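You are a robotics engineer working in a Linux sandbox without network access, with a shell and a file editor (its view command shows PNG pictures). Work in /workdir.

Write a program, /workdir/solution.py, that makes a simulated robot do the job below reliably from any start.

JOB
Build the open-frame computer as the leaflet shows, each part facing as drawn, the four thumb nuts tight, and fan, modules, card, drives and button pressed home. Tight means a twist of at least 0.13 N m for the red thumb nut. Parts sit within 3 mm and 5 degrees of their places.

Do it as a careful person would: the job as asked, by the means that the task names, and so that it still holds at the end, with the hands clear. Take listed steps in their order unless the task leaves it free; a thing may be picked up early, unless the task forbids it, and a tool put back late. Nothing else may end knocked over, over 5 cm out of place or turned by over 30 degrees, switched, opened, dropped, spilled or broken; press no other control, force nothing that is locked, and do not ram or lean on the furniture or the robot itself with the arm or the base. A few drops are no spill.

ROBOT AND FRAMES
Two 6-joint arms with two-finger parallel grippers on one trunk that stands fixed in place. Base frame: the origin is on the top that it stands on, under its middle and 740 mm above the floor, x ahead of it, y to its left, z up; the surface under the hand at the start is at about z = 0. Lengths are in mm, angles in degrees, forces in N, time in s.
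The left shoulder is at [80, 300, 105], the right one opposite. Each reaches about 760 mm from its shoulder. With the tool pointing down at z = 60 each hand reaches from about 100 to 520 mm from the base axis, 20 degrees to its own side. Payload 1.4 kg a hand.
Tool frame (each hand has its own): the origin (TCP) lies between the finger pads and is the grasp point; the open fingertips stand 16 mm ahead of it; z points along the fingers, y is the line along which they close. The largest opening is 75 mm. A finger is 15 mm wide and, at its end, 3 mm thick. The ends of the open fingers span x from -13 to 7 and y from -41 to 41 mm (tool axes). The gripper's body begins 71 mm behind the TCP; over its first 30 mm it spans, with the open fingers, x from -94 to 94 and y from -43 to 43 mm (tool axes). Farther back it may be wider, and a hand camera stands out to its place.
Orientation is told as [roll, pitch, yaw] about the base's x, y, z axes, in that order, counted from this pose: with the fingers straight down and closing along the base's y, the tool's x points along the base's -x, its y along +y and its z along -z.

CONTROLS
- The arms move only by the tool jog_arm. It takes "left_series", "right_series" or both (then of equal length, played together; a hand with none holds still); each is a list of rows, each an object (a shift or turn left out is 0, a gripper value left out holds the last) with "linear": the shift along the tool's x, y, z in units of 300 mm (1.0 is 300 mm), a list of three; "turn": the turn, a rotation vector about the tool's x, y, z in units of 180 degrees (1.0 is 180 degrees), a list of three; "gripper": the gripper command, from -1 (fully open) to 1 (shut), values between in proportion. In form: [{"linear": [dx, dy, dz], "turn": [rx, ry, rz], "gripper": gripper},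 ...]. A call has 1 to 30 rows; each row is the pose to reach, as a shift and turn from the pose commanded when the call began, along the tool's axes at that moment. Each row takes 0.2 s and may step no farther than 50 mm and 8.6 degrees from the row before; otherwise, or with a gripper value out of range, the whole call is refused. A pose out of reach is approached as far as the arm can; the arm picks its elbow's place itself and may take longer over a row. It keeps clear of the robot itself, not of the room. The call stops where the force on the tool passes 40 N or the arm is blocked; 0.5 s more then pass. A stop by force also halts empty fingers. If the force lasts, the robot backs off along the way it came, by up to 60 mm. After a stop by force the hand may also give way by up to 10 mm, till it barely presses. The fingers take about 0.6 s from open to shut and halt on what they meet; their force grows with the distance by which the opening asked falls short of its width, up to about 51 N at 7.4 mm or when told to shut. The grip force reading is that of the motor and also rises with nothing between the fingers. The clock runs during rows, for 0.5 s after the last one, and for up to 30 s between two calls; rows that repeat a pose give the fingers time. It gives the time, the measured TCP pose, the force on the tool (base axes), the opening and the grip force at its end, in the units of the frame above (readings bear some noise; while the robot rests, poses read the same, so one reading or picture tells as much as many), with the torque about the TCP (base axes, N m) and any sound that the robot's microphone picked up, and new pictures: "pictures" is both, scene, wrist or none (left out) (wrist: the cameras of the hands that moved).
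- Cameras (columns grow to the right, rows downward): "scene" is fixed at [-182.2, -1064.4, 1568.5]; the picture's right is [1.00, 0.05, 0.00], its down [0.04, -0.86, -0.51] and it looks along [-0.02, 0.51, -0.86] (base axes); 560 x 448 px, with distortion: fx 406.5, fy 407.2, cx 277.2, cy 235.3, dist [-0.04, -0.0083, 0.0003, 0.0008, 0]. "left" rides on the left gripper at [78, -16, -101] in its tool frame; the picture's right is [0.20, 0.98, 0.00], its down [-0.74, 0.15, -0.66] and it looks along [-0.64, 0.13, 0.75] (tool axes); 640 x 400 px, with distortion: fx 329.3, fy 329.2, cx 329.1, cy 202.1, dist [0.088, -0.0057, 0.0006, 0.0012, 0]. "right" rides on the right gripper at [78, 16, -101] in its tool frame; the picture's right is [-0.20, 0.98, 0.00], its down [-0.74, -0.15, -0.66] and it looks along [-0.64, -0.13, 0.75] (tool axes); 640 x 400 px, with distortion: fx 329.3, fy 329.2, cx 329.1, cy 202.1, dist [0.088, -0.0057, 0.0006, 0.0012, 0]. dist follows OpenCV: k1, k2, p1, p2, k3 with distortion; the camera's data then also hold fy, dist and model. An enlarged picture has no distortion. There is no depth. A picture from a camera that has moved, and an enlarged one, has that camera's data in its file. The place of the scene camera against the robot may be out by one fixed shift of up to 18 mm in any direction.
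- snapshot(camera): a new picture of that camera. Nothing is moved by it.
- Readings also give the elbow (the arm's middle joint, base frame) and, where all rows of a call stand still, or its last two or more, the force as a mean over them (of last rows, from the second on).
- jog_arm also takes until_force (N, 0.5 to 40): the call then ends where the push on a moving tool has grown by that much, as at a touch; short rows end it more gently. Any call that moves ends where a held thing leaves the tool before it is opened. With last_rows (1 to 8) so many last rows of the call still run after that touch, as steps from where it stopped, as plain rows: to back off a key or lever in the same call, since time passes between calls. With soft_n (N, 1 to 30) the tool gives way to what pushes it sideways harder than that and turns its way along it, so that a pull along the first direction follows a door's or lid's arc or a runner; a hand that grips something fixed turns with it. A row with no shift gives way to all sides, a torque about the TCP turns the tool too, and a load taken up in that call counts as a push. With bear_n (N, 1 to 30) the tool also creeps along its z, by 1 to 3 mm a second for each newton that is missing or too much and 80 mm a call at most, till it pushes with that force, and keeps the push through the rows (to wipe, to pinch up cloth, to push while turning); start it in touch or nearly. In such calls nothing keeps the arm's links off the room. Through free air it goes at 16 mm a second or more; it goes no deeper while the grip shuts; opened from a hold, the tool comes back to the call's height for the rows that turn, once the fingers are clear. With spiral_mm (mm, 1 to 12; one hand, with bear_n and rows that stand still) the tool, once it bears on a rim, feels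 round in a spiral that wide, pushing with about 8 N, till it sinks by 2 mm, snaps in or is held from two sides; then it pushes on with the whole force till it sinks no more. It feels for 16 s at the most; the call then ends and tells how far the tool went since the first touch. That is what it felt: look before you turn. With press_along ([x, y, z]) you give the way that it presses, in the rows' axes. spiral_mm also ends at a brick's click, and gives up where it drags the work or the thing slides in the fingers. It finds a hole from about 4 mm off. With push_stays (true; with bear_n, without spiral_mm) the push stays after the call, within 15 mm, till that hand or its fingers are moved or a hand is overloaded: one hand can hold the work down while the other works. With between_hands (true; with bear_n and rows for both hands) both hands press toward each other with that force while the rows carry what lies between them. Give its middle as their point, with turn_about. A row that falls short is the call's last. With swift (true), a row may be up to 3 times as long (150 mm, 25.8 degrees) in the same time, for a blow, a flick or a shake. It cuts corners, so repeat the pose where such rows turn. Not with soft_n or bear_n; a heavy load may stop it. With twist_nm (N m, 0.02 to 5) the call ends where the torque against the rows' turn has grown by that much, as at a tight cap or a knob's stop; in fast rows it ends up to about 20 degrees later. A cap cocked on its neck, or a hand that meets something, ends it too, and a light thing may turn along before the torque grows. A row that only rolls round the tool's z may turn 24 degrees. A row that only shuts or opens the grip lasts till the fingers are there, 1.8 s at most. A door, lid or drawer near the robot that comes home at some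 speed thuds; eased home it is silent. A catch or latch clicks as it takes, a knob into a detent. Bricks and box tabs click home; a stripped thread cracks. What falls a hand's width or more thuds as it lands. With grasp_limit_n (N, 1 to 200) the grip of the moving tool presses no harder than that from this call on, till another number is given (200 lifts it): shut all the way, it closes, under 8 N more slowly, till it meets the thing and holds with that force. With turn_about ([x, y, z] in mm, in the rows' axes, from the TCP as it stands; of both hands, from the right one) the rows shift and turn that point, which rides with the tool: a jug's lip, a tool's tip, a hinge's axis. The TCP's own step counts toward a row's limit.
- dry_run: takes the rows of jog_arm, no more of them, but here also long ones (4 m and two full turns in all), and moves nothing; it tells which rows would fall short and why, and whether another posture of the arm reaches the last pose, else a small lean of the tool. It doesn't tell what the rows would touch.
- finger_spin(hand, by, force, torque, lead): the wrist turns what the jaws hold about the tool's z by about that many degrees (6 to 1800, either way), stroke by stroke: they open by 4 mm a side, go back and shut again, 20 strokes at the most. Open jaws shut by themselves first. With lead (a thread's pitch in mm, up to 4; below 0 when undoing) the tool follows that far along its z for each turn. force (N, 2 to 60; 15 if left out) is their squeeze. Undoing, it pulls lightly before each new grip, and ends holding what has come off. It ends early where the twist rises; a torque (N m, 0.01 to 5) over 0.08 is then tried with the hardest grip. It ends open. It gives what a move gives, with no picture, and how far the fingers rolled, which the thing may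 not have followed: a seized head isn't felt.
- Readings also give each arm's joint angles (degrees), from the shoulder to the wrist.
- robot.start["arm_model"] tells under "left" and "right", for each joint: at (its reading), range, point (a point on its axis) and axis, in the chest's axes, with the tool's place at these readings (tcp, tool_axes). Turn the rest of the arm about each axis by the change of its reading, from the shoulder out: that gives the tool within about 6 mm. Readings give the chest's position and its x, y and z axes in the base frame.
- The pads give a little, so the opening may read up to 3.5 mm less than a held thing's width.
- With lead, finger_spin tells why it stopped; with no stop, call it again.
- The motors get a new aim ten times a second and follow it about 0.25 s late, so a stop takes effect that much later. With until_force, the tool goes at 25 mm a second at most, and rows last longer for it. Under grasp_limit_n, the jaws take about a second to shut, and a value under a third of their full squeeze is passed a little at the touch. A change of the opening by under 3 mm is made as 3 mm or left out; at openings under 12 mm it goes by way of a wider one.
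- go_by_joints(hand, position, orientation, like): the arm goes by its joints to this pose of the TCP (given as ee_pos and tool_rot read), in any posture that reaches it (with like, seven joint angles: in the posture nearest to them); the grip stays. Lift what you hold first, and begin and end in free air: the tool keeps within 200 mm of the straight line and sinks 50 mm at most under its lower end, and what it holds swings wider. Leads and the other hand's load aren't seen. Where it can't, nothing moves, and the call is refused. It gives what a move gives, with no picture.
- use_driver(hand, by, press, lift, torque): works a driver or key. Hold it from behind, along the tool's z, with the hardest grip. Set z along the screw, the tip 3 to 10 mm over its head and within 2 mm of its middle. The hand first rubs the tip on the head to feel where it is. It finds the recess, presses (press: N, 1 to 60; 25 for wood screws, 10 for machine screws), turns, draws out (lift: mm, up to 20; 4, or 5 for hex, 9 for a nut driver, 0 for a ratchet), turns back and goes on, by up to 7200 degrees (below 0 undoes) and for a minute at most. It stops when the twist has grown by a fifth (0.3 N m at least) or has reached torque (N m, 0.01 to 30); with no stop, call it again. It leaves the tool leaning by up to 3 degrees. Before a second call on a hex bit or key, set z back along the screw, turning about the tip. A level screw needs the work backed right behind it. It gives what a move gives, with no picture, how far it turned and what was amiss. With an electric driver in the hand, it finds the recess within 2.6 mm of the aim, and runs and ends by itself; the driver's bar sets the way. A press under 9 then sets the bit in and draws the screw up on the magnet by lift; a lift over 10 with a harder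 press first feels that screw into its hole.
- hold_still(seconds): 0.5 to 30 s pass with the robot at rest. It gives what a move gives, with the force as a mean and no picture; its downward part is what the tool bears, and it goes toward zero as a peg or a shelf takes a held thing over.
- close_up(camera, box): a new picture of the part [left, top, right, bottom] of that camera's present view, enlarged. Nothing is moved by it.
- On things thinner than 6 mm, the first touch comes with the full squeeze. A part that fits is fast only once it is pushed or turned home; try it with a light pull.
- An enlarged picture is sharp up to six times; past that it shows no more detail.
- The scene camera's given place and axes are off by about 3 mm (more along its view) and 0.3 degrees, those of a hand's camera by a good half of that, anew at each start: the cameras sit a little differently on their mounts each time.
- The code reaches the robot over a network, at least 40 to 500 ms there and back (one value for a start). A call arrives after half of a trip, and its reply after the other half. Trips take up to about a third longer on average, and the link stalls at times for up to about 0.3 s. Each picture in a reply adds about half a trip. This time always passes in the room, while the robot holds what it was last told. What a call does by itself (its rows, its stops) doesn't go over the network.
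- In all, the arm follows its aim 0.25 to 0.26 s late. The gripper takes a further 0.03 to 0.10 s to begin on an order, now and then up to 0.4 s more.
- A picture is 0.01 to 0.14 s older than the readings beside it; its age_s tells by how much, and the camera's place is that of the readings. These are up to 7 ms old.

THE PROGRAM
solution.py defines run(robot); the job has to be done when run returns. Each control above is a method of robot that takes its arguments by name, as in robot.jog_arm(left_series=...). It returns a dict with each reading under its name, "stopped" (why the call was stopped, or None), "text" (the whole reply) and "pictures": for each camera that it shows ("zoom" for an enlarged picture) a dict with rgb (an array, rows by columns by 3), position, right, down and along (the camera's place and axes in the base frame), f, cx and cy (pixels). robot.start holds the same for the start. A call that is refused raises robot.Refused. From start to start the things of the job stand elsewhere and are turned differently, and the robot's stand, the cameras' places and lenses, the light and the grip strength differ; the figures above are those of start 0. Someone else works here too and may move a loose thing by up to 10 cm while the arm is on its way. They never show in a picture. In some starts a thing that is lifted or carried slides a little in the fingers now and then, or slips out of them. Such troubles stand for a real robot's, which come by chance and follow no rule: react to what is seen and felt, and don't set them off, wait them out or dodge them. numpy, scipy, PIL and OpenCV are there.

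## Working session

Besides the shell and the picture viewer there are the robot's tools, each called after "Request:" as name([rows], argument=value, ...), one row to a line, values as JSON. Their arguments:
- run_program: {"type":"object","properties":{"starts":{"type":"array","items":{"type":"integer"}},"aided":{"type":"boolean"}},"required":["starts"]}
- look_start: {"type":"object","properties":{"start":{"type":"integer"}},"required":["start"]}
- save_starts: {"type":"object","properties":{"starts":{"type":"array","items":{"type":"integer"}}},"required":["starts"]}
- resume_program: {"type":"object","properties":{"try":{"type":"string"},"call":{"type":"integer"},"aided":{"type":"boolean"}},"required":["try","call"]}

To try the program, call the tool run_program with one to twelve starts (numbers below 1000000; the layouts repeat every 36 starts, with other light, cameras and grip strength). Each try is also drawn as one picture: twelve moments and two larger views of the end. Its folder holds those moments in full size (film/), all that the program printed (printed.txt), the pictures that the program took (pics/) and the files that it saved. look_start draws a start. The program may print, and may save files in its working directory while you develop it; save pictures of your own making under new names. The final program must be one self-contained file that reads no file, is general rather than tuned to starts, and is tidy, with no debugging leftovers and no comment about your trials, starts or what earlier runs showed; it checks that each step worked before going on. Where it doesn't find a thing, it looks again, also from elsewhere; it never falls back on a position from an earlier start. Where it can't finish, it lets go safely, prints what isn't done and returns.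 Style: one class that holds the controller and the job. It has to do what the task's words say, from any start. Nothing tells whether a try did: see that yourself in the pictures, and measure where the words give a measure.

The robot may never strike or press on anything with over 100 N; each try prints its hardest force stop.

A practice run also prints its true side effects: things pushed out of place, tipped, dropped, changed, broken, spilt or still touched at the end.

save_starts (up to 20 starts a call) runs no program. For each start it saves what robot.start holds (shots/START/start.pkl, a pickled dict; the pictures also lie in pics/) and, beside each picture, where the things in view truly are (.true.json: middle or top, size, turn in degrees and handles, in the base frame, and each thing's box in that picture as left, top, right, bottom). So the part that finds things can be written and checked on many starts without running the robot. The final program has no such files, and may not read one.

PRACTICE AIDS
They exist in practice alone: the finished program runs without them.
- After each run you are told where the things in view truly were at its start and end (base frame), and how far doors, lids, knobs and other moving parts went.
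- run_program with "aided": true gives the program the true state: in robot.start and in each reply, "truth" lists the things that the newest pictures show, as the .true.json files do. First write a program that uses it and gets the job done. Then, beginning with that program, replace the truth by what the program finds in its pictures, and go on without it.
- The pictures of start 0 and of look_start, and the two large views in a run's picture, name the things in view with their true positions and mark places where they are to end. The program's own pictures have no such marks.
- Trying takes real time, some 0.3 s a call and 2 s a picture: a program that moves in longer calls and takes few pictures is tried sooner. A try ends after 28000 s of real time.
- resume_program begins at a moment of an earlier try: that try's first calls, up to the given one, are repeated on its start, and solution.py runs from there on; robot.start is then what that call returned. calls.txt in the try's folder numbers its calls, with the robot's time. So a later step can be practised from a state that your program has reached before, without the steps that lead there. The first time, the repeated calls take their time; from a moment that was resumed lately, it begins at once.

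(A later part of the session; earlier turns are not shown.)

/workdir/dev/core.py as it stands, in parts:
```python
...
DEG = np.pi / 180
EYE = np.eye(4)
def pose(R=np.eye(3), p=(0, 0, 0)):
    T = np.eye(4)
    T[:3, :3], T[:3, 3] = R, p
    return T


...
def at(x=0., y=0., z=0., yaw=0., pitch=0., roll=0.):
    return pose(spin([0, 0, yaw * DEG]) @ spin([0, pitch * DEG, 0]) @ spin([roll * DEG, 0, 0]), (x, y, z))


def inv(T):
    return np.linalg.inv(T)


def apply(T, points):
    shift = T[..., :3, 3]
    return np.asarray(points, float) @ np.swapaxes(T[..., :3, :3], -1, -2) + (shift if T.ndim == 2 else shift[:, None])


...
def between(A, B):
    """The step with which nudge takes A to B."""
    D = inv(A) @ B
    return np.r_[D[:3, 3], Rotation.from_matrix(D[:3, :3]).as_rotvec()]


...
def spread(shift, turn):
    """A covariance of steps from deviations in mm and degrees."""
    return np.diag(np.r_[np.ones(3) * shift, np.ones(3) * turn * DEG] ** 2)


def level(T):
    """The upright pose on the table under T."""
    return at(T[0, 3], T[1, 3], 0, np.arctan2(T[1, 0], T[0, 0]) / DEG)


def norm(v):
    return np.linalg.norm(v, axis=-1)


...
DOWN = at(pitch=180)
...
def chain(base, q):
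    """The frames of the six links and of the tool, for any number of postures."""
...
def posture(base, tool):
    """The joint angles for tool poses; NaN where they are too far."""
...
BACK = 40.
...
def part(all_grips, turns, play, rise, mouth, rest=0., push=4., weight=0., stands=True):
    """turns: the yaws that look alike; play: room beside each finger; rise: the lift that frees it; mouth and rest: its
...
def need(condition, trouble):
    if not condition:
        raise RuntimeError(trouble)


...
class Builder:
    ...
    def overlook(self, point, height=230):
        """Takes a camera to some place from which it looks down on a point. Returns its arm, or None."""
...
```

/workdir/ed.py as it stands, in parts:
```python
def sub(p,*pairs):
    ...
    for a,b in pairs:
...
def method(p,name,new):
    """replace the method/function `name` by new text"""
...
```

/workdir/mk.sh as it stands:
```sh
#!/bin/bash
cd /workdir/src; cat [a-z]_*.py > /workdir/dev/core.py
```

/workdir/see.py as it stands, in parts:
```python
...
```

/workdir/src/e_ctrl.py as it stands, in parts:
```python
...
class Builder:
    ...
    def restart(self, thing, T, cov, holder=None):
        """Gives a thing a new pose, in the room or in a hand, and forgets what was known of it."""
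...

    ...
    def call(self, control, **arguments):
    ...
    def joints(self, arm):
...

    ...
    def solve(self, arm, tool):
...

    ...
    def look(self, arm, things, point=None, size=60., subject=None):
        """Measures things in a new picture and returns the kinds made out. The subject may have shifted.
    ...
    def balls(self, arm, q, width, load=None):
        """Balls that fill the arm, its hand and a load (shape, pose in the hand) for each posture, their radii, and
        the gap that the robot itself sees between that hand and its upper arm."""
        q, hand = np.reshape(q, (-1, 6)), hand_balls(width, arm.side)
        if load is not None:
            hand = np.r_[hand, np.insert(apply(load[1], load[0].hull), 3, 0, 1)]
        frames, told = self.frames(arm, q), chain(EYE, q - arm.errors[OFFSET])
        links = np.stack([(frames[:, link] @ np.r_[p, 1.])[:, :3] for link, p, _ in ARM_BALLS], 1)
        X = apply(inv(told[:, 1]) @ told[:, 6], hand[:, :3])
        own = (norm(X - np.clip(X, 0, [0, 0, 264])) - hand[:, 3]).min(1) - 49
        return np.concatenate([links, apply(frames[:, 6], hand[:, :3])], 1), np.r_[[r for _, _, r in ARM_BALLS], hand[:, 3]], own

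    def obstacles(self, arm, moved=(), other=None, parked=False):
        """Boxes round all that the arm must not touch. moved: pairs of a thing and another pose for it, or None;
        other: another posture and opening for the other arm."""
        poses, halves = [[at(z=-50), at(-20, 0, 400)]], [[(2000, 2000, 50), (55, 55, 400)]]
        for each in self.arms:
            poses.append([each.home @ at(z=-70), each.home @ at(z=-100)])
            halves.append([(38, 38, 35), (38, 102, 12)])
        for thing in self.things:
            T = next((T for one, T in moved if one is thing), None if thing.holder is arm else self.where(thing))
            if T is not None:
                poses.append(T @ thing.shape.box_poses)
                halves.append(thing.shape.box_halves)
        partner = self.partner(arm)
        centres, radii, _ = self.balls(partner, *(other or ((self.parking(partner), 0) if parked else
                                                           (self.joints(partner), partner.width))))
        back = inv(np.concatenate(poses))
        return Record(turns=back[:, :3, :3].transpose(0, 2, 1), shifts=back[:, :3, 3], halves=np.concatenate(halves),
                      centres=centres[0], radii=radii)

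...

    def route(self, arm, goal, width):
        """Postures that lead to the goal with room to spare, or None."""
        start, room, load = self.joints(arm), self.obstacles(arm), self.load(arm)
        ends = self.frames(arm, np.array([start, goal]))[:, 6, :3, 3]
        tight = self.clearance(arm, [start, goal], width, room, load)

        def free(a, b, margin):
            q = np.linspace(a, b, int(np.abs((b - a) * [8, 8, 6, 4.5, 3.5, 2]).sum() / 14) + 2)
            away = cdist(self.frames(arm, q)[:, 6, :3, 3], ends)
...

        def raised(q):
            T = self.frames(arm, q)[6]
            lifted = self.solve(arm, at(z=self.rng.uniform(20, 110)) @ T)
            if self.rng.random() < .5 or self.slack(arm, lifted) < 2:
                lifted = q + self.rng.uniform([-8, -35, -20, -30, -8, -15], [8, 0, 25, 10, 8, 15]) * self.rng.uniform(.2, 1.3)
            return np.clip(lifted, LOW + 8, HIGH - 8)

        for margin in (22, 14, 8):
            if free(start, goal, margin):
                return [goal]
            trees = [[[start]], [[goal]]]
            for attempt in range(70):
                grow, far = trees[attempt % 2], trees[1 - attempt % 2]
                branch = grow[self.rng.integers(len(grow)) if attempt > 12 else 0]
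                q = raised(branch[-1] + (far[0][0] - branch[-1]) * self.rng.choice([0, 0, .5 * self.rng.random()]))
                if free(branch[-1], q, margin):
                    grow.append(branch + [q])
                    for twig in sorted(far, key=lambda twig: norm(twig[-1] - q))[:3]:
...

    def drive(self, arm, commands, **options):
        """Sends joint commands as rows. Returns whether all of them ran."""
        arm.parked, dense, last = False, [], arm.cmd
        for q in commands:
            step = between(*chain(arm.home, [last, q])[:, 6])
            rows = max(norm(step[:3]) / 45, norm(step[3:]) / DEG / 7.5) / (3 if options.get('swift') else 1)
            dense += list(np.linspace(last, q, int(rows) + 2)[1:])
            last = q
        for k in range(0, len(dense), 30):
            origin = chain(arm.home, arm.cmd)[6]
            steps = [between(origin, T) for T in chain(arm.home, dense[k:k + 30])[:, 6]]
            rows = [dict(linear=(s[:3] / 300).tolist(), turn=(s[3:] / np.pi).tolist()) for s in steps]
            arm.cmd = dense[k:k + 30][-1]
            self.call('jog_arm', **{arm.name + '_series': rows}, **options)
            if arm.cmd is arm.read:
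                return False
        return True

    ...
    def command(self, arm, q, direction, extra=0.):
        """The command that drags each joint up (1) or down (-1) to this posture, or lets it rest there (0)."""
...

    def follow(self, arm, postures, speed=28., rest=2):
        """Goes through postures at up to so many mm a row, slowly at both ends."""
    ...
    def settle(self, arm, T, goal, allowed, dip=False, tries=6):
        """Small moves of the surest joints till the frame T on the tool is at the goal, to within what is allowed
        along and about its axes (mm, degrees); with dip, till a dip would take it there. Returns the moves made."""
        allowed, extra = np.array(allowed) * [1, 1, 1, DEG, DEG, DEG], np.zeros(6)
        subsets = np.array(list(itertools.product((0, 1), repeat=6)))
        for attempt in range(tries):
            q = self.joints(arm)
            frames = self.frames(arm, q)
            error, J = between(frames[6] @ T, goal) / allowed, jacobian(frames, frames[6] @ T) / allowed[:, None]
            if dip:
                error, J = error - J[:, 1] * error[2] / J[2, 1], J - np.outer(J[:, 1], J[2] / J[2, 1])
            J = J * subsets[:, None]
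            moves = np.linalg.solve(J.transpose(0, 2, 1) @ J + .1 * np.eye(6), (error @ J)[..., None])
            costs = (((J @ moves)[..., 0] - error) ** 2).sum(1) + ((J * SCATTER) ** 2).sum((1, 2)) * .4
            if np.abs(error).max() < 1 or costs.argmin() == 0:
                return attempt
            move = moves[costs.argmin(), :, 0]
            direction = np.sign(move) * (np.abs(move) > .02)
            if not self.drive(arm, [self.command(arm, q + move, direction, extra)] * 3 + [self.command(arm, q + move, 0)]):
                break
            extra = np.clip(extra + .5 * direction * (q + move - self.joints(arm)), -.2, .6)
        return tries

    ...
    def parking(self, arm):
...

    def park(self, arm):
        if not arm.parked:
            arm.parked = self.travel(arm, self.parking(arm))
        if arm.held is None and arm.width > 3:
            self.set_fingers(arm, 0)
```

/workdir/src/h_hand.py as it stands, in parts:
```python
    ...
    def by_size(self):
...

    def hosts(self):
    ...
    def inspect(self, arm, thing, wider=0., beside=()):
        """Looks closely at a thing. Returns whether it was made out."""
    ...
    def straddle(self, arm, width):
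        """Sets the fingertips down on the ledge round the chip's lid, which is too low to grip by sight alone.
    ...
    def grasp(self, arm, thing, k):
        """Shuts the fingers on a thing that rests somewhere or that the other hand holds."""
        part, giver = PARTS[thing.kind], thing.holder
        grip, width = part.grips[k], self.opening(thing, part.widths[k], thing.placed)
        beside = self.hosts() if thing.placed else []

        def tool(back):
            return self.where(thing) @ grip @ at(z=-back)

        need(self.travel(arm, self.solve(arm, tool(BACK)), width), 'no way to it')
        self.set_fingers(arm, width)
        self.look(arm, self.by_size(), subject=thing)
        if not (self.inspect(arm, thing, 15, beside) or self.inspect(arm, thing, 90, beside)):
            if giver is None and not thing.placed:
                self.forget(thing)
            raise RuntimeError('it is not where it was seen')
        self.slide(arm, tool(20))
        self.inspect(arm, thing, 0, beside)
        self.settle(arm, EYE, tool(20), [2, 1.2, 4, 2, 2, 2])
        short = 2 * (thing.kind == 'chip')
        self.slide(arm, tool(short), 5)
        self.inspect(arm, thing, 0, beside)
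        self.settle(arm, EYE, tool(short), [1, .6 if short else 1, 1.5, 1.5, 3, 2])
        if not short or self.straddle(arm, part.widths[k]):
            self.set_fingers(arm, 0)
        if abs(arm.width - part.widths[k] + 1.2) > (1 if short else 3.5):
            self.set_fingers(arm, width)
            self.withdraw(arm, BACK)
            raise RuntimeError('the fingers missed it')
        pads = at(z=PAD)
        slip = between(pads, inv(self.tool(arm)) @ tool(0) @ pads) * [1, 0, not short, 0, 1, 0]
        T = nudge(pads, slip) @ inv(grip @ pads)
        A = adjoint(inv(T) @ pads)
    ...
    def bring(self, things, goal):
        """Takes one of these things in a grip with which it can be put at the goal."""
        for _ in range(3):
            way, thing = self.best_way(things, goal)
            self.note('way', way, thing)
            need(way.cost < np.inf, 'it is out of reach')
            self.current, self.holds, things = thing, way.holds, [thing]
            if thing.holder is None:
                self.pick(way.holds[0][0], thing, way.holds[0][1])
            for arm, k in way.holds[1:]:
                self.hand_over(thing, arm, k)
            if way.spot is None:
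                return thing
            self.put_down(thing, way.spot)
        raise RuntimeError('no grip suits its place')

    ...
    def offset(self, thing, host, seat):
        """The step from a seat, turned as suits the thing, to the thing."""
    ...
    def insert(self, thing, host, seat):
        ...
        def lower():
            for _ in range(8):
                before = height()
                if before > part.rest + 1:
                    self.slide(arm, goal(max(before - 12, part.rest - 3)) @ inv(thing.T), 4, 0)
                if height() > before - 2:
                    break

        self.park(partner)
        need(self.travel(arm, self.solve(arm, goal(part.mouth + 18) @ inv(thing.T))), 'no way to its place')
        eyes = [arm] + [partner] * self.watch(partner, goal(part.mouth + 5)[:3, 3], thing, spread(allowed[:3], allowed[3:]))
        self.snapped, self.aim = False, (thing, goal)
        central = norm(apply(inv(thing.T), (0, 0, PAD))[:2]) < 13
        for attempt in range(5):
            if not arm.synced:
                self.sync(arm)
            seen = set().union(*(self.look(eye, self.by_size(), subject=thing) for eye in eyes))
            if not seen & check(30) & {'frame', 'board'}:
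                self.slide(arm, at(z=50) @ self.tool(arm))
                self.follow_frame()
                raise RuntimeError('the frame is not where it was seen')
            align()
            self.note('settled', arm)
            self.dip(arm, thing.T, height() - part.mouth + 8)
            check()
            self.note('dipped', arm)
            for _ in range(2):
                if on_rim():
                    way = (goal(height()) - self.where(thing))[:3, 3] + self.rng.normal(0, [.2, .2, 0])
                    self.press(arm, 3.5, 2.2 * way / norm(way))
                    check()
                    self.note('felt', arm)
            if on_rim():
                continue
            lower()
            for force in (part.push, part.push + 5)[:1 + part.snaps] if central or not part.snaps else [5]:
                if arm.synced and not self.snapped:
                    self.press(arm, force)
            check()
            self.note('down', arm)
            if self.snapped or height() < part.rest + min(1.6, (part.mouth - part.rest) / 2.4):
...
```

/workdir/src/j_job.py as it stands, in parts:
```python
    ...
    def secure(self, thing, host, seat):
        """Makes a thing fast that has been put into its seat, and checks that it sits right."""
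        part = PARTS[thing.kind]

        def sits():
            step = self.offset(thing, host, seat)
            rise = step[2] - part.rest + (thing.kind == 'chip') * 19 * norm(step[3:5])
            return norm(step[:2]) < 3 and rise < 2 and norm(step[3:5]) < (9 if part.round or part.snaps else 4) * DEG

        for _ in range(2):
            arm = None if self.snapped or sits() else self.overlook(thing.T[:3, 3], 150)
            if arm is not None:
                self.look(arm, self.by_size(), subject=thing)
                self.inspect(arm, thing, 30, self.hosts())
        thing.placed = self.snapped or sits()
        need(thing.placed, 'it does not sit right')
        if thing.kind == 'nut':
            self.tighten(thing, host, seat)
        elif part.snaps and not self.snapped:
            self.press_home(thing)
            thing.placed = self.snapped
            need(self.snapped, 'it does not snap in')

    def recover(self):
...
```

View /tmp/m.png

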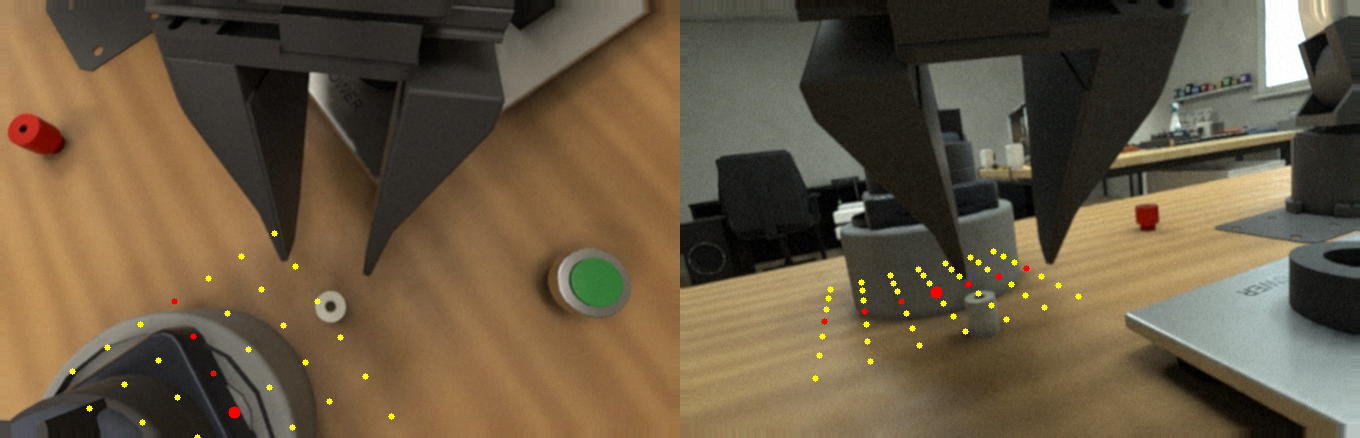

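```bash
cd /workdir; python - <<'E'
from ed import *
sub('src/e_ctrl.py',
("""        own = (norm(X - np.clip(X, 0, [0, 0, 264])) - hand[:, 3]).min(1) - 49
""","""        own = np.minimum((norm(X - np.clip(X, 0, [0, 0, 264])) - hand[:, 3]).min(1) - 52,
                         (inv(told[:, 0]) @ told[:, 4])[:, 0, 3] / 2 - 30)
"""),
("        the gap that the robot itself sees between that hand and its upper arm.","        the gap that is left before that hand meets its upper arm or the wrist passes over the arm's base."),
("poses, halves = [[at(z=-50), at(-20, 0, 400)]], [[(2000, 2000, 50), (55, 55, 400)]]",
 "poses = [[at(z=-50), at(-15, 0, 25), at(-15, 0, 450), at(0, 0, 105)]]\n        halves = [[(2000, 2000, 50), (50, 50, 25), (60, 60, 400), (30, 260, 30)]]"),
("""            origin = chain(arm.home, arm.cmd)[6]
            steps = [between(origin, T) for T in chain(arm.home, dense[k:k + 30])[:, 6]]
            rows = [dict(linear=(s[:3] / 300).tolist(), turn=(s[3:] / np.pi).tolist()) for s in steps]
            arm.cmd = dense[k:k + 30][-1]
            self.call('jog_arm', **{arm.name + '_series': rows}, **options)
""","""            series, arm.cmd = self.series(arm, dense[k:k + 30]), dense[k:k + 30][-1]
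            self.call('jog_arm', **series, **options)
"""),
("    def drive(self","""    def series(self, arm, commands):
        steps = [between(chain(arm.home, arm.cmd)[6], T) for T in chain(arm.home, commands)[:, 6]]
        return {arm.name + '_series': [dict(linear=(s[:3] / 300).tolist(), turn=(s[3:] / np.pi).tolist()) for s in steps]}

    def permits(self, arm, postures):
        \"\"\"Whether the robot, which keeps well clear of itself, would let the arm go through these postures.\"\"\"
        knots = [self.joints(arm), *postures]
        path = np.concatenate([np.linspace(a, b, 30 // len(postures) + 1)[1:] for a, b in zip(knots, knots[1:])])
        try:
            return 'would meet' not in self.robot.dry_run(**self.series(arm, [self.command(arm, q, 0) for q in path]))['text']
        except self.robot.Refused:
            return True

    def drive(self"""))
method('src/e_ctrl.py','sync','''
    def go_to(self, arm, command):
        """Lets the robot take the arm to a posture, without regard to the room."""
        T = chain(arm.home, command)[6]
        angles = Rotation.from_matrix((T @ DOWN)[:3, :3]).as_euler('xyz', degrees=True)
        arm.cmd = command
        self.call('go_by_joints', hand=arm.name, position=T[:3, 3].tolist(), orientation=angles.tolist())
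        arm.synced = True

    def sync(self, arm):
        """Makes the commanded pose known again; only in free air."""
        try:
            self.go_to(arm, arm.cmd)
        except RuntimeError:
            self.drive(arm, [posture(arm.home, at(20, 0, 20) @ chain(arm.home, arm.cmd)[6])])
            self.go_to(arm, arm.read)
''')
method('src/e_ctrl.py','travel','''
    def travel(self, arm, goal, width=None, beyond=()):
        """Takes the arm to a posture by a free way, provided that it can go on from there to the postures beyond."""
        self.sync(arm)
        for _ in range(4):
            path = self.route(arm, goal, max(arm.width, width or 0), _ > 0)
            if path is None:
                break
            if self.permits(arm, [*path, *beyond]):
                return self.follow(arm, path)
        return False
'''.replace('for _ in','for attempt in').replace('_ > 0','attempt > 0'))
sub('src/e_ctrl.py',("def route(self, arm, goal, width):","def route(self, arm, goal, width, roundabout):"),("            if free(start, goal, margin):\n","            if not roundabout and free(start, goal, margin):\n"),
("""            arm.parked = self.travel(arm, self.parking(arm))
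""","""            if not self.travel(arm, self.parking(arm)) and self.tool(arm)[2, 3] > 170:
                self.go_to(arm, self.parking(arm))
            arm.parked = norm(self.joints(arm) - self.parking(arm)) < 20
"""))
sub('src/h_hand.py',("need(self.travel(arm, self.solve(arm, tool(BACK)), width), 'no way to it')","need(self.travel(arm, self.solve(arm, tool(BACK)), width, [self.solve(arm, tool(-2))]), 'no way to it')"),
("""        if not short or self.straddle(arm, part.widths[k]):
""","""        there = np.all(np.abs(between(self.tool(arm), tool(short))[:3]) < [3.5, 4, 4.5])
        if there and (not short or self.straddle(arm, part.widths[k])):
"""),
("""        self.settle(arm, EYE, tool(20), [2, 1.2, 4, 2, 2, 2])
""","""        self.settle(arm, EYE, tool(20), [2, 1.2, 4, 2, 2, 2])
"""))
sub('src/e_ctrl.py',("""            extra = np.clip(extra""","""            if norm(self.reply[arm.name + '_force']) > 12:
                break
            extra = np.clip(extra"""))
sub('src/j_job.py',("""        for _ in range(2):
            arm = None if self.snapped or sits() else self.overlook(thing.T[:3, 3], 150)
            if arm is not None:
                self.look(arm, self.by_size(), subject=thing)
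                self.inspect(arm, thing, 30, self.hosts())
        thing.placed = self.snapped or sits()
""","""        thing.placed = self.snapped or sits()
        for _ in range(2):
            arm = None if thing.placed else self.overlook(thing.T[:3, 3], 150)
            if arm is not None:
                turn = at(yaw=self.offset(thing, host, seat)[5] / -DEG)
                self.look(arm, self.hosts())
                self.restart(thing, pose(level(thing.T @ turn)[:3, :3], apply(host.T @ seat, (0, 0, part.rest))), spread(1, 1.5))
                thing.placed = self.inspect(arm, thing, 30, self.hosts()) and sits()
"""),("range(8):\n            try","range(12):\n            try"))
E
./mk.sh; python see.py 038_start55 4 .6 c786-800; grep -vE "KEY|pressed|felt" runs/038_start59/log.txt | sed -n 2,12p | cut -c1-130;  grep -vE "KEY|pressed|felt" runs/038_start59/log.txt | grep -A8 -m1 "WAY module" | cut -c1-130; grep -vE "KEY|pressed|felt" runs/038_start50/log.txt | sed -n 9,16p | cut -c1-130
```

```text
[116 308s 684r] WAY spacer [ 372. -372.  -38.] 1.1 [('right', 31, [0, 0, 11, 30, -10, 0])] 
[155 378s 734r]   settled spacer [ 0.69 -0.38 33.84  0.47 -0.49  1.75] F [0.1, 1.1, -0.4] w 11.2 v50
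[158 380s 739r]   dipped spacer [ 1.07  0.08 33.01  0.35  0.06  1.87] F [-1.5, -3.0, 5.7] w 11.2 v52
[173 397s 762r]   settled spacer [ 0.91  0.08 35.77 -0.14 -0.03  0.29] F [0.9, 0.2, 0.1] w 11.2 v62
[176 400s 766r]   dipped spacer [-1.97 -0.09 21.22 -0.1   2.48  0.31] F [-1.6, -2.2, -0.4] w 11.2 v64
[183 409s 774r]   down spacer [-1.56 -0.52  2.16 -0.08  0.36 -0.23] F [-0.2, 2.4, 8.0] w 11.2 v66
[204 434s 805r]   settled spacer [ 1.18  0.3  35.45  0.25 -0.04  1.93] F [0.5, 0.3, 0.2] w 11.0 v78
[207 436s 810r]   dipped spacer [ 0.97  0.19 31.81  0.14  0.92  2.09] F [-1.8, -3.6, 5.2] w 11.0 v80
[230 460s 841r]   settled spacer [ 1.18 -0.37 34.06 -0.03  0.11  2.59] F [-2.1, -1.4, -0.6] w 11.0 v94
[233 464s 845r]   dipped spacer [ 0.84 -0.2  31.82 -0.04  0.7   2.6 ] F [-1.7, -3.0, 5.2] w 11.0 v96
[264 500s 886r]   settled spacer [ 1.27 -0.32 36.77 -0.16 -0.37  1.87] F [-1.1, 0.0, -0.2] w 11.0 v112
[1365 2442s 2375r] WAY module [415. 117. -77.] 2.9 [('left', 70, [-18, 0, 26, 0, -20, 0])] 
[1415 2529s 2440r]   settled module [ 2.2   2.19 14.23 -0.55 -0.22  0.01] F [0.6, -1.2, 0.8] w 6.0 v437
[1418 2532s 2446r]   dipped module [ 1.93  1.15  8.34 -0.95  0.5  -0.08] F [-1.8, 5.3, 2.2] w 6.0 v439
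[1427 2545s 2464r]   down module [ 3.99  0.5   7.87  0.26 -1.42 -0.62] F [-3.0, 6.1, -0.2] w 6.0 v443
[1441 2565s 2496r]   settled module [ 0.47  0.4  14.16 -0.55  0.55  0.25] F [-0.7, -1.2, -0.9] w 6.0 v453
[1444 2570s 2503r]   dipped module [-0.4  -0.45  6.9  -1.24  1.39  0.27] F [-3.5, 5.9, 2.3] w 6.0 v455
[1453 2583s 2521r]   down module [-0.46 -0.34  6.06  0.5  -0.28  0.05] F [4.5, -4.6, 2.4] w 6.0 v459
[1460 2592s 2540r]   settled module [ 0.72  0.5  12.32  0.22  0.12 -0.03] F [0.9, -2.5, 0.6] w 6.0 v465
[1463 2597s 2546r]   dipped module [-0.28 -0.63  6.74 -0.31  0.83 -0.02] F [-3.4, 5.4, 2.3] w 6.0 v467
[174 447s 786r] WAY spacer [ 359. -375.  150.] 1.2 [('right', 174, [0, 0, 11, -165, -10, 0])] 
[210 523s 844r]   settled spacer [-0.94  0.72 36.31 -0.62  0.27  3.75] F [0.5, 1.0, -1.2] w 10.9 v73
[213 528s 849r]   dipped spacer [ 0.78 -0.05 22.84 -1.47 -1.49  3.7 ] F [-2.4, -1.1, -0.5] w 10.9 v75
[220 539s 860r]   down spacer [ 0.04  0.37  3.66 -0.43  0.05 -0.15] F [-0.9, 0.0, 6.3] w 10.9 v77
[249 586s 900r]   settled spacer [-1.24 -0.29 35.7   0.71 -2.59 -6.73] F [1.5, 0.5, 1.8] w 10.9 v89
[252 588s 904r]   dipped spacer [ 0.66 -0.21 23.5   0.09 -4.45 -6.67] F [-2.4, -1.9, 0.9] w 10.9 v91
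[259 600s 914r]   down spacer [ 0.02 -0.6   3.78 -0.74  1.68 -0.48] F [0.2, 0.3, 6.6] w 10.9 v93
[277 624s 941r]   settled spacer [-0.61  0.38 34.82  0.17 -0.66 -3.83] F [0.3, -0.8, 0.4] w 10.9 v105
```

View /tmp/m.png

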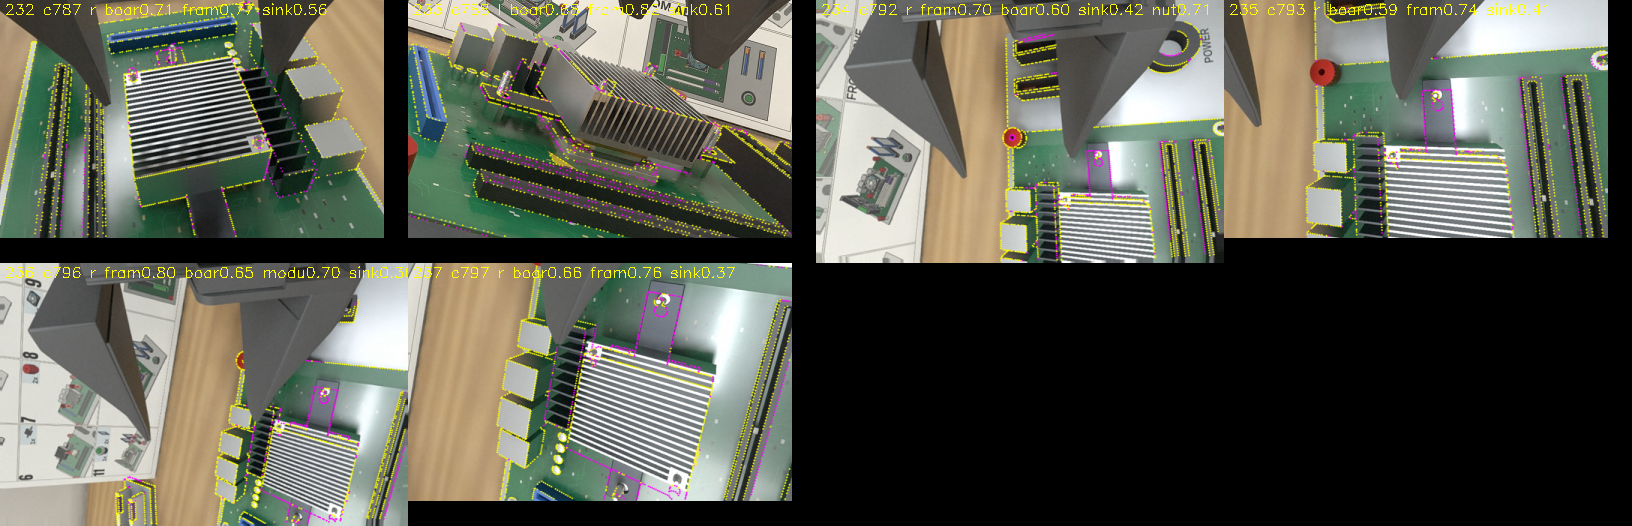

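```bash
cd /workdir && ls && wc -l src/*.py && cat mk.sh
```

```text
cal.py
cl.py
colours.py
det0.py
det1.py
dev
ed.py
feas.py
jl.py
k0.py
lagfit.py
last.sh
mk.sh
mont.py
pics
rect.py
runs
sc.py
see.py
shots
show.py
solution.py
src
start0
summ.py
tab.py
   150 src/a_geom.py
   201 src/b_shapes.py
   181 src/c_vision.py
   117 src/c_wspot.py
    97 src/d_parts.py
   524 src/e_ctrl.py
   188 src/f_find.py
   136 src/g_plan.py
   243 src/h_hand.py
    79 src/i_nuts.py
    87 src/j_job.py
     2 src/z_dev.py
  2005 total
#!/bin/bash
cd /workdir/src; cat [a-z]_*.py > /workdir/dev/core.py
```

```bash
cd /workdir && cat src/h_hand.py
```

```text
    # ------------------------------------------------------------ taking and putting

    def by_size(self):
        return sorted((thing for thing in self.things if thing.kind != 'leaflet'), key=lambda thing: -thing.shape.radius)

    def hosts(self):
        return [thing for thing in self.things if thing.kind in ('frame', 'board') and thing.placed]

    def inspect(self, arm, thing, wider=0., beside=()):
        """Looks closely at a thing. Returns whether it was made out."""
        middle = apply(self.where(thing), thing.shape.middle)
        return thing.kind in self.look(arm, [*beside, thing], middle, 2 * thing.shape.radius + 30 + wider, thing)

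    def withdraw(self, arm, distance):
        """Backs the hand off along its fingers, even where its commanded pose isn't known."""
        if arm.synced:
            self.slide(arm, self.tool(arm) @ at(z=-distance), 8)
        else:
            self.drive(arm, posture(arm.home, np.array([chain(arm.home, arm.cmd)[6] @ at(z=-back) for back in np.linspace(4, distance + 5, 6)])))
            arm.cmd = arm.read

    def straddle(self, arm, width):
        """Sets the fingertips down on the ledge round the chip's lid, which is too low to grip by sight alone.
        Returns whether the lid is between them."""
        self.set_fingers(arm, width + .9)
        if arm.width < width + 3:
            self.dip(arm, DOWN, 5.5)
            self.set_fingers(arm, width - 3.5)
        return abs(arm.width - width) < 1.8

    def grasp(self, arm, thing, k):
        """Shuts the fingers on a thing that rests somewhere or that the other hand holds."""
        part, giver = PARTS[thing.kind], thing.holder
        grip, width = part.grips[k], self.opening(thing, part.widths[k], thing.placed)
        beside = self.hosts() if thing.placed else []

        def tool(back):
            return self.where(thing) @ grip @ at(z=-back)

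        need(self.travel(arm, self.solve(arm, tool(BACK)), width, [self.solve(arm, tool(-2))]), 'no way to it')
        self.set_fingers(arm, width)
        self.look(arm, self.by_size(), subject=thing)
        if not (self.inspect(arm, thing, 15, beside) or self.inspect(arm, thing, 90, beside)):
            if giver is None and not thing.placed:
                self.forget(thing)
            raise RuntimeError('it is not where it was seen')
        self.slide(arm, tool(20))
        self.inspect(arm, thing, 0, beside)
        self.settle(arm, EYE, tool(20), [2, 1.2, 4, 2, 2, 2])
        short = 2 * (thing.kind == 'chip')
        self.slide(arm, tool(short), 5)
        self.inspect(arm, thing, 0, beside)
        self.settle(arm, EYE, tool(short), [1, .6 if short else 1, 1.5, 1.5, 3, 2])
        there = np.all(np.abs(between(self.tool(arm), tool(short))[:3]) < [3.5, 4, 4.5])
        if there and (not short or self.straddle(arm, part.widths[k])):
            self.set_fingers(arm, 0)
        if abs(arm.width - part.widths[k] + 1.2) > (1 if short else 3.5):
            self.set_fingers(arm, width)
            self.withdraw(arm, BACK)
            raise RuntimeError('the fingers missed it')
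        pads = at(z=PAD)
        slip = between(pads, inv(self.tool(arm)) @ tool(0) @ pads) * [1, 0, not short, 0, 1, 0]
        T = nudge(pads, slip) @ inv(grip @ pads)
        A = adjoint(inv(T) @ pads)
        arm.held, arm.grip = thing, k
        self.restart(thing, T, A @ spread([1, .4, 1], [1, 2.5, 1]) @ A.T, arm)
        if giver is not None:
            giver.held = None
            self.set_fingers(giver, width)
            self.withdraw(giver, BACK)

    def pick(self, arm, thing, k):
        self.park(self.partner(arm))
        thing.origin = thing.T
        self.grasp(arm, thing, k)
        self.slide(arm, at(z=PARTS[thing.kind].rise + 5) @ self.tool(arm), 6)
        self.inspect(arm, thing)

    def hand_over(self, thing, arm, k):
        """Passes a held thing on to this arm."""
        giver = thing.holder
        T, cost = self.meeting(thing, *(k, giver.grip)[::arm.side])
        need(cost < np.inf, 'the hands cannot meet')
        need(self.travel(giver, self.solve(giver, T @ inv(thing.T))), 'no way to the other hand')
        self.inspect(giver, thing)
        self.grasp(arm, thing, k)
        self.inspect(giver, thing)
        self.inspect(arm, thing)

    def release(self, arm):
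        """Opens the fingers and backs off."""
        thing, arm.held = arm.held, None
        self.restart(thing, self.where(thing), spread(1, 1.5))
        self.set_fingers(arm, self.opening(thing, PARTS[thing.kind].widths[arm.grip], True))
        self.withdraw(arm, BACK)

    def facing(self, thing, goal):
        """The turn of the goal that suits the grip with which a thing is held."""
        costs, crowded = self.station(thing, goal, True)
        hold = int(thing.holder.side < 0), thing.holder.grip
        need(costs[hold] < np.inf and crowded(*hold)[0] < np.inf, 'its place is out of reach with this grip')
        return crowded(*hold)[1]

    def put_down(self, thing, spot):
        arm, spot = thing.holder, spot @ self.facing(thing, spot)
        self.park(self.partner(arm))
        above = at(z=PARTS[thing.kind].rise + 10) @ spot @ inv(thing.T)
        need(self.travel(arm, self.solve(arm, above)), 'no way to the table')
        self.look(arm, self.by_size(), subject=thing)
        self.slide(arm, at(z=6) @ spot @ inv(thing.T), 5)
        self.dip(arm, thing.T, self.where(thing)[2, 3] - spot[2, 3] + 6)
        self.release(arm)
        shift = between(spot, thing.T) * [1, 1, 0, 0, 0, 1]
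        self.restart(thing, nudge(spot, shift), spread([2, 2, .3], [.15, .15, 3]))
        self.inspect(arm, thing, 15)

    def bring(self, things, goal):
        """Takes one of these things in a grip with which it can be put at the goal."""
        for _ in range(3):
            way, thing = self.best_way(things, goal)
            self.note('way', way, thing)
            need(way.cost < np.inf, 'it is out of reach')
            self.current, self.holds, things = thing, way.holds, [thing]
            if thing.holder is None:
                self.pick(way.holds[0][0], thing, way.holds[0][1])
            for arm, k in way.holds[1:]:
                self.hand_over(thing, arm, k)
            if way.spot is None:
                return thing
            self.put_down(thing, way.spot)
        raise RuntimeError('no grip suits its place')

    # ------------------------------------------------------------ fitting parts

    def offset(self, thing, host, seat):
        """The step from a seat, turned as suits the thing, to the thing."""
        steps = [between(self.where(host) @ seat @ turn, self.where(thing)) for turn in PARTS[thing.kind].turns]
        return min(steps, key=lambda step: abs(step[5]))

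    def press(self, arm, force, sideways=(0, 0, 0)):
        """Pushes a held thing down, and then also sideways, with a growing force, and eases off again."""
        start, q, point = arm.cmd, self.joints(arm), self.where(arm.held)[:3, 3]
        down, aside = force * self.thrust(arm, q, point), self.thrust(arm, q, point, sideways)
        shares = [(min(step / (3 if np.any(sideways) else 6), 1), np.clip(step / 5 - .4, 0, 1)) for step in range(1, 9)]
        if self.drive(arm, [np.clip(start + a * down + b * aside, LOW, HIGH) for a, b in shares]):
            self.note('pressed', arm)
            self.drive(arm, [start] * 3)

    def insert(self, thing, host, seat):
        """Guides a held thing into its seat while both cameras look on, and pushes it home if the grip is central."""
        arm, part, partner = thing.holder, PARTS[thing.kind], self.partner(thing.holder)
        seat, size = seat @ self.facing(thing, self.where(host) @ seat), 2 * thing.shape.radius + 30
        allowed = [.45, .45, 1, 1.8, 1.8, 1e3 if part.round else .5 / thing.shape.radius / DEG]

        def goal(height):
            return self.where(host) @ seat @ at(z=height)

        def height():
            return between(goal(0), self.where(thing))[2]

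        def on_rim():
            return height() > part.mouth - .7

        def check(wider=0):
            point = goal(height() / 2 + part.mouth / 2)[:3, 3]
            return set().union(*(self.look(eye, self.hosts() + [thing], point, size + wider, thing) for eye in eyes))

        def align():
            self.slide(arm, goal(part.mouth + 6) @ inv(thing.T), 5)
            for _ in range(4):
                check()
                above = height() - part.mouth
                if not 3 < above < 10:
                    self.dip(arm, thing.T, above - 6)
                if not self.settle(arm, thing.T, goal(part.mouth - 1), allowed, True, 4) and 3 < above < 10:
                    break

        def lower():
            for _ in range(8):
                before = height()
                if before > part.rest + 1:
                    self.slide(arm, goal(max(before - 12, part.rest - 3)) @ inv(thing.T), 4, 0)
                if height() > before - 2:
                    break

        self.park(partner)
        need(self.travel(arm, self.solve(arm, goal(part.mouth + 18) @ inv(thing.T))), 'no way to its place')
        eyes = [arm] + [partner] * self.watch(partner, goal(part.mouth + 5)[:3, 3], thing, spread(allowed[:3], allowed[3:]))
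        self.snapped, self.aim = False, (thing, goal)
        central = norm(apply(inv(thing.T), (0, 0, PAD))[:2]) < 13
        for attempt in range(5):
            if not arm.synced:
                self.sync(arm)
            seen = set().union(*(self.look(eye, self.by_size(), subject=thing) for eye in eyes))
            if not seen & check(30) & {'frame', 'board'}:
                self.slide(arm, at(z=50) @ self.tool(arm))
                self.follow_frame()
                raise RuntimeError('the frame is not where it was seen')
            align()
            self.note('settled', arm)
            self.dip(arm, thing.T, height() - part.mouth + 8)
            check()
            self.note('dipped', arm)
            for _ in range(2):
                if on_rim():
                    way = (goal(height()) - self.where(thing))[:3, 3] + self.rng.normal(0, [.2, .2, 0])
                    self.press(arm, 3.5, 2.2 * way / norm(way))
                    check()
                    self.note('felt', arm)
            if on_rim():
                continue
            lower()
            for force in (part.push, part.push + 5)[:1 + part.snaps] if central or not part.snaps else [5]:
                if arm.synced and not self.snapped:
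                    self.press(arm, force)
            check()
            self.note('down', arm)
            if self.snapped or height() < part.rest + min(1.6, (part.mouth - part.rest) / 2.4):
                self.release(arm)
                thing.placed = True
                check(20)
                self.note('released', arm)
                return
        self.slide(arm, goal(part.mouth + 18) @ inv(thing.T), 5)
        raise RuntimeError('it does not go in')

    def press_home(self, thing):
        """Takes a thing that lies loose in its seat by the middle and pushes it home."""
        part = PARTS[thing.kind]
        costs, crowded = self.station(thing, thing.T, True)
        (side, k), cost = cheapest(costs + 10 * part.costs, lambda *hold: crowded(*hold)[0])
        need(cost < np.inf, 'it cannot be pressed home')
        arm = self.arms[side]
        thing.T = thing.T @ crowded(side, k)[1]
        self.park(self.partner(arm))
        self.grasp(arm, thing, k)
        self.note('regrip', arm)
        self.dip(arm, thing.T, 3)
        self.press(arm, part.push + 3)
        self.release(arm)
        self.inspect(arm, thing, 20, self.hosts())
        self.note('home', arm)
```

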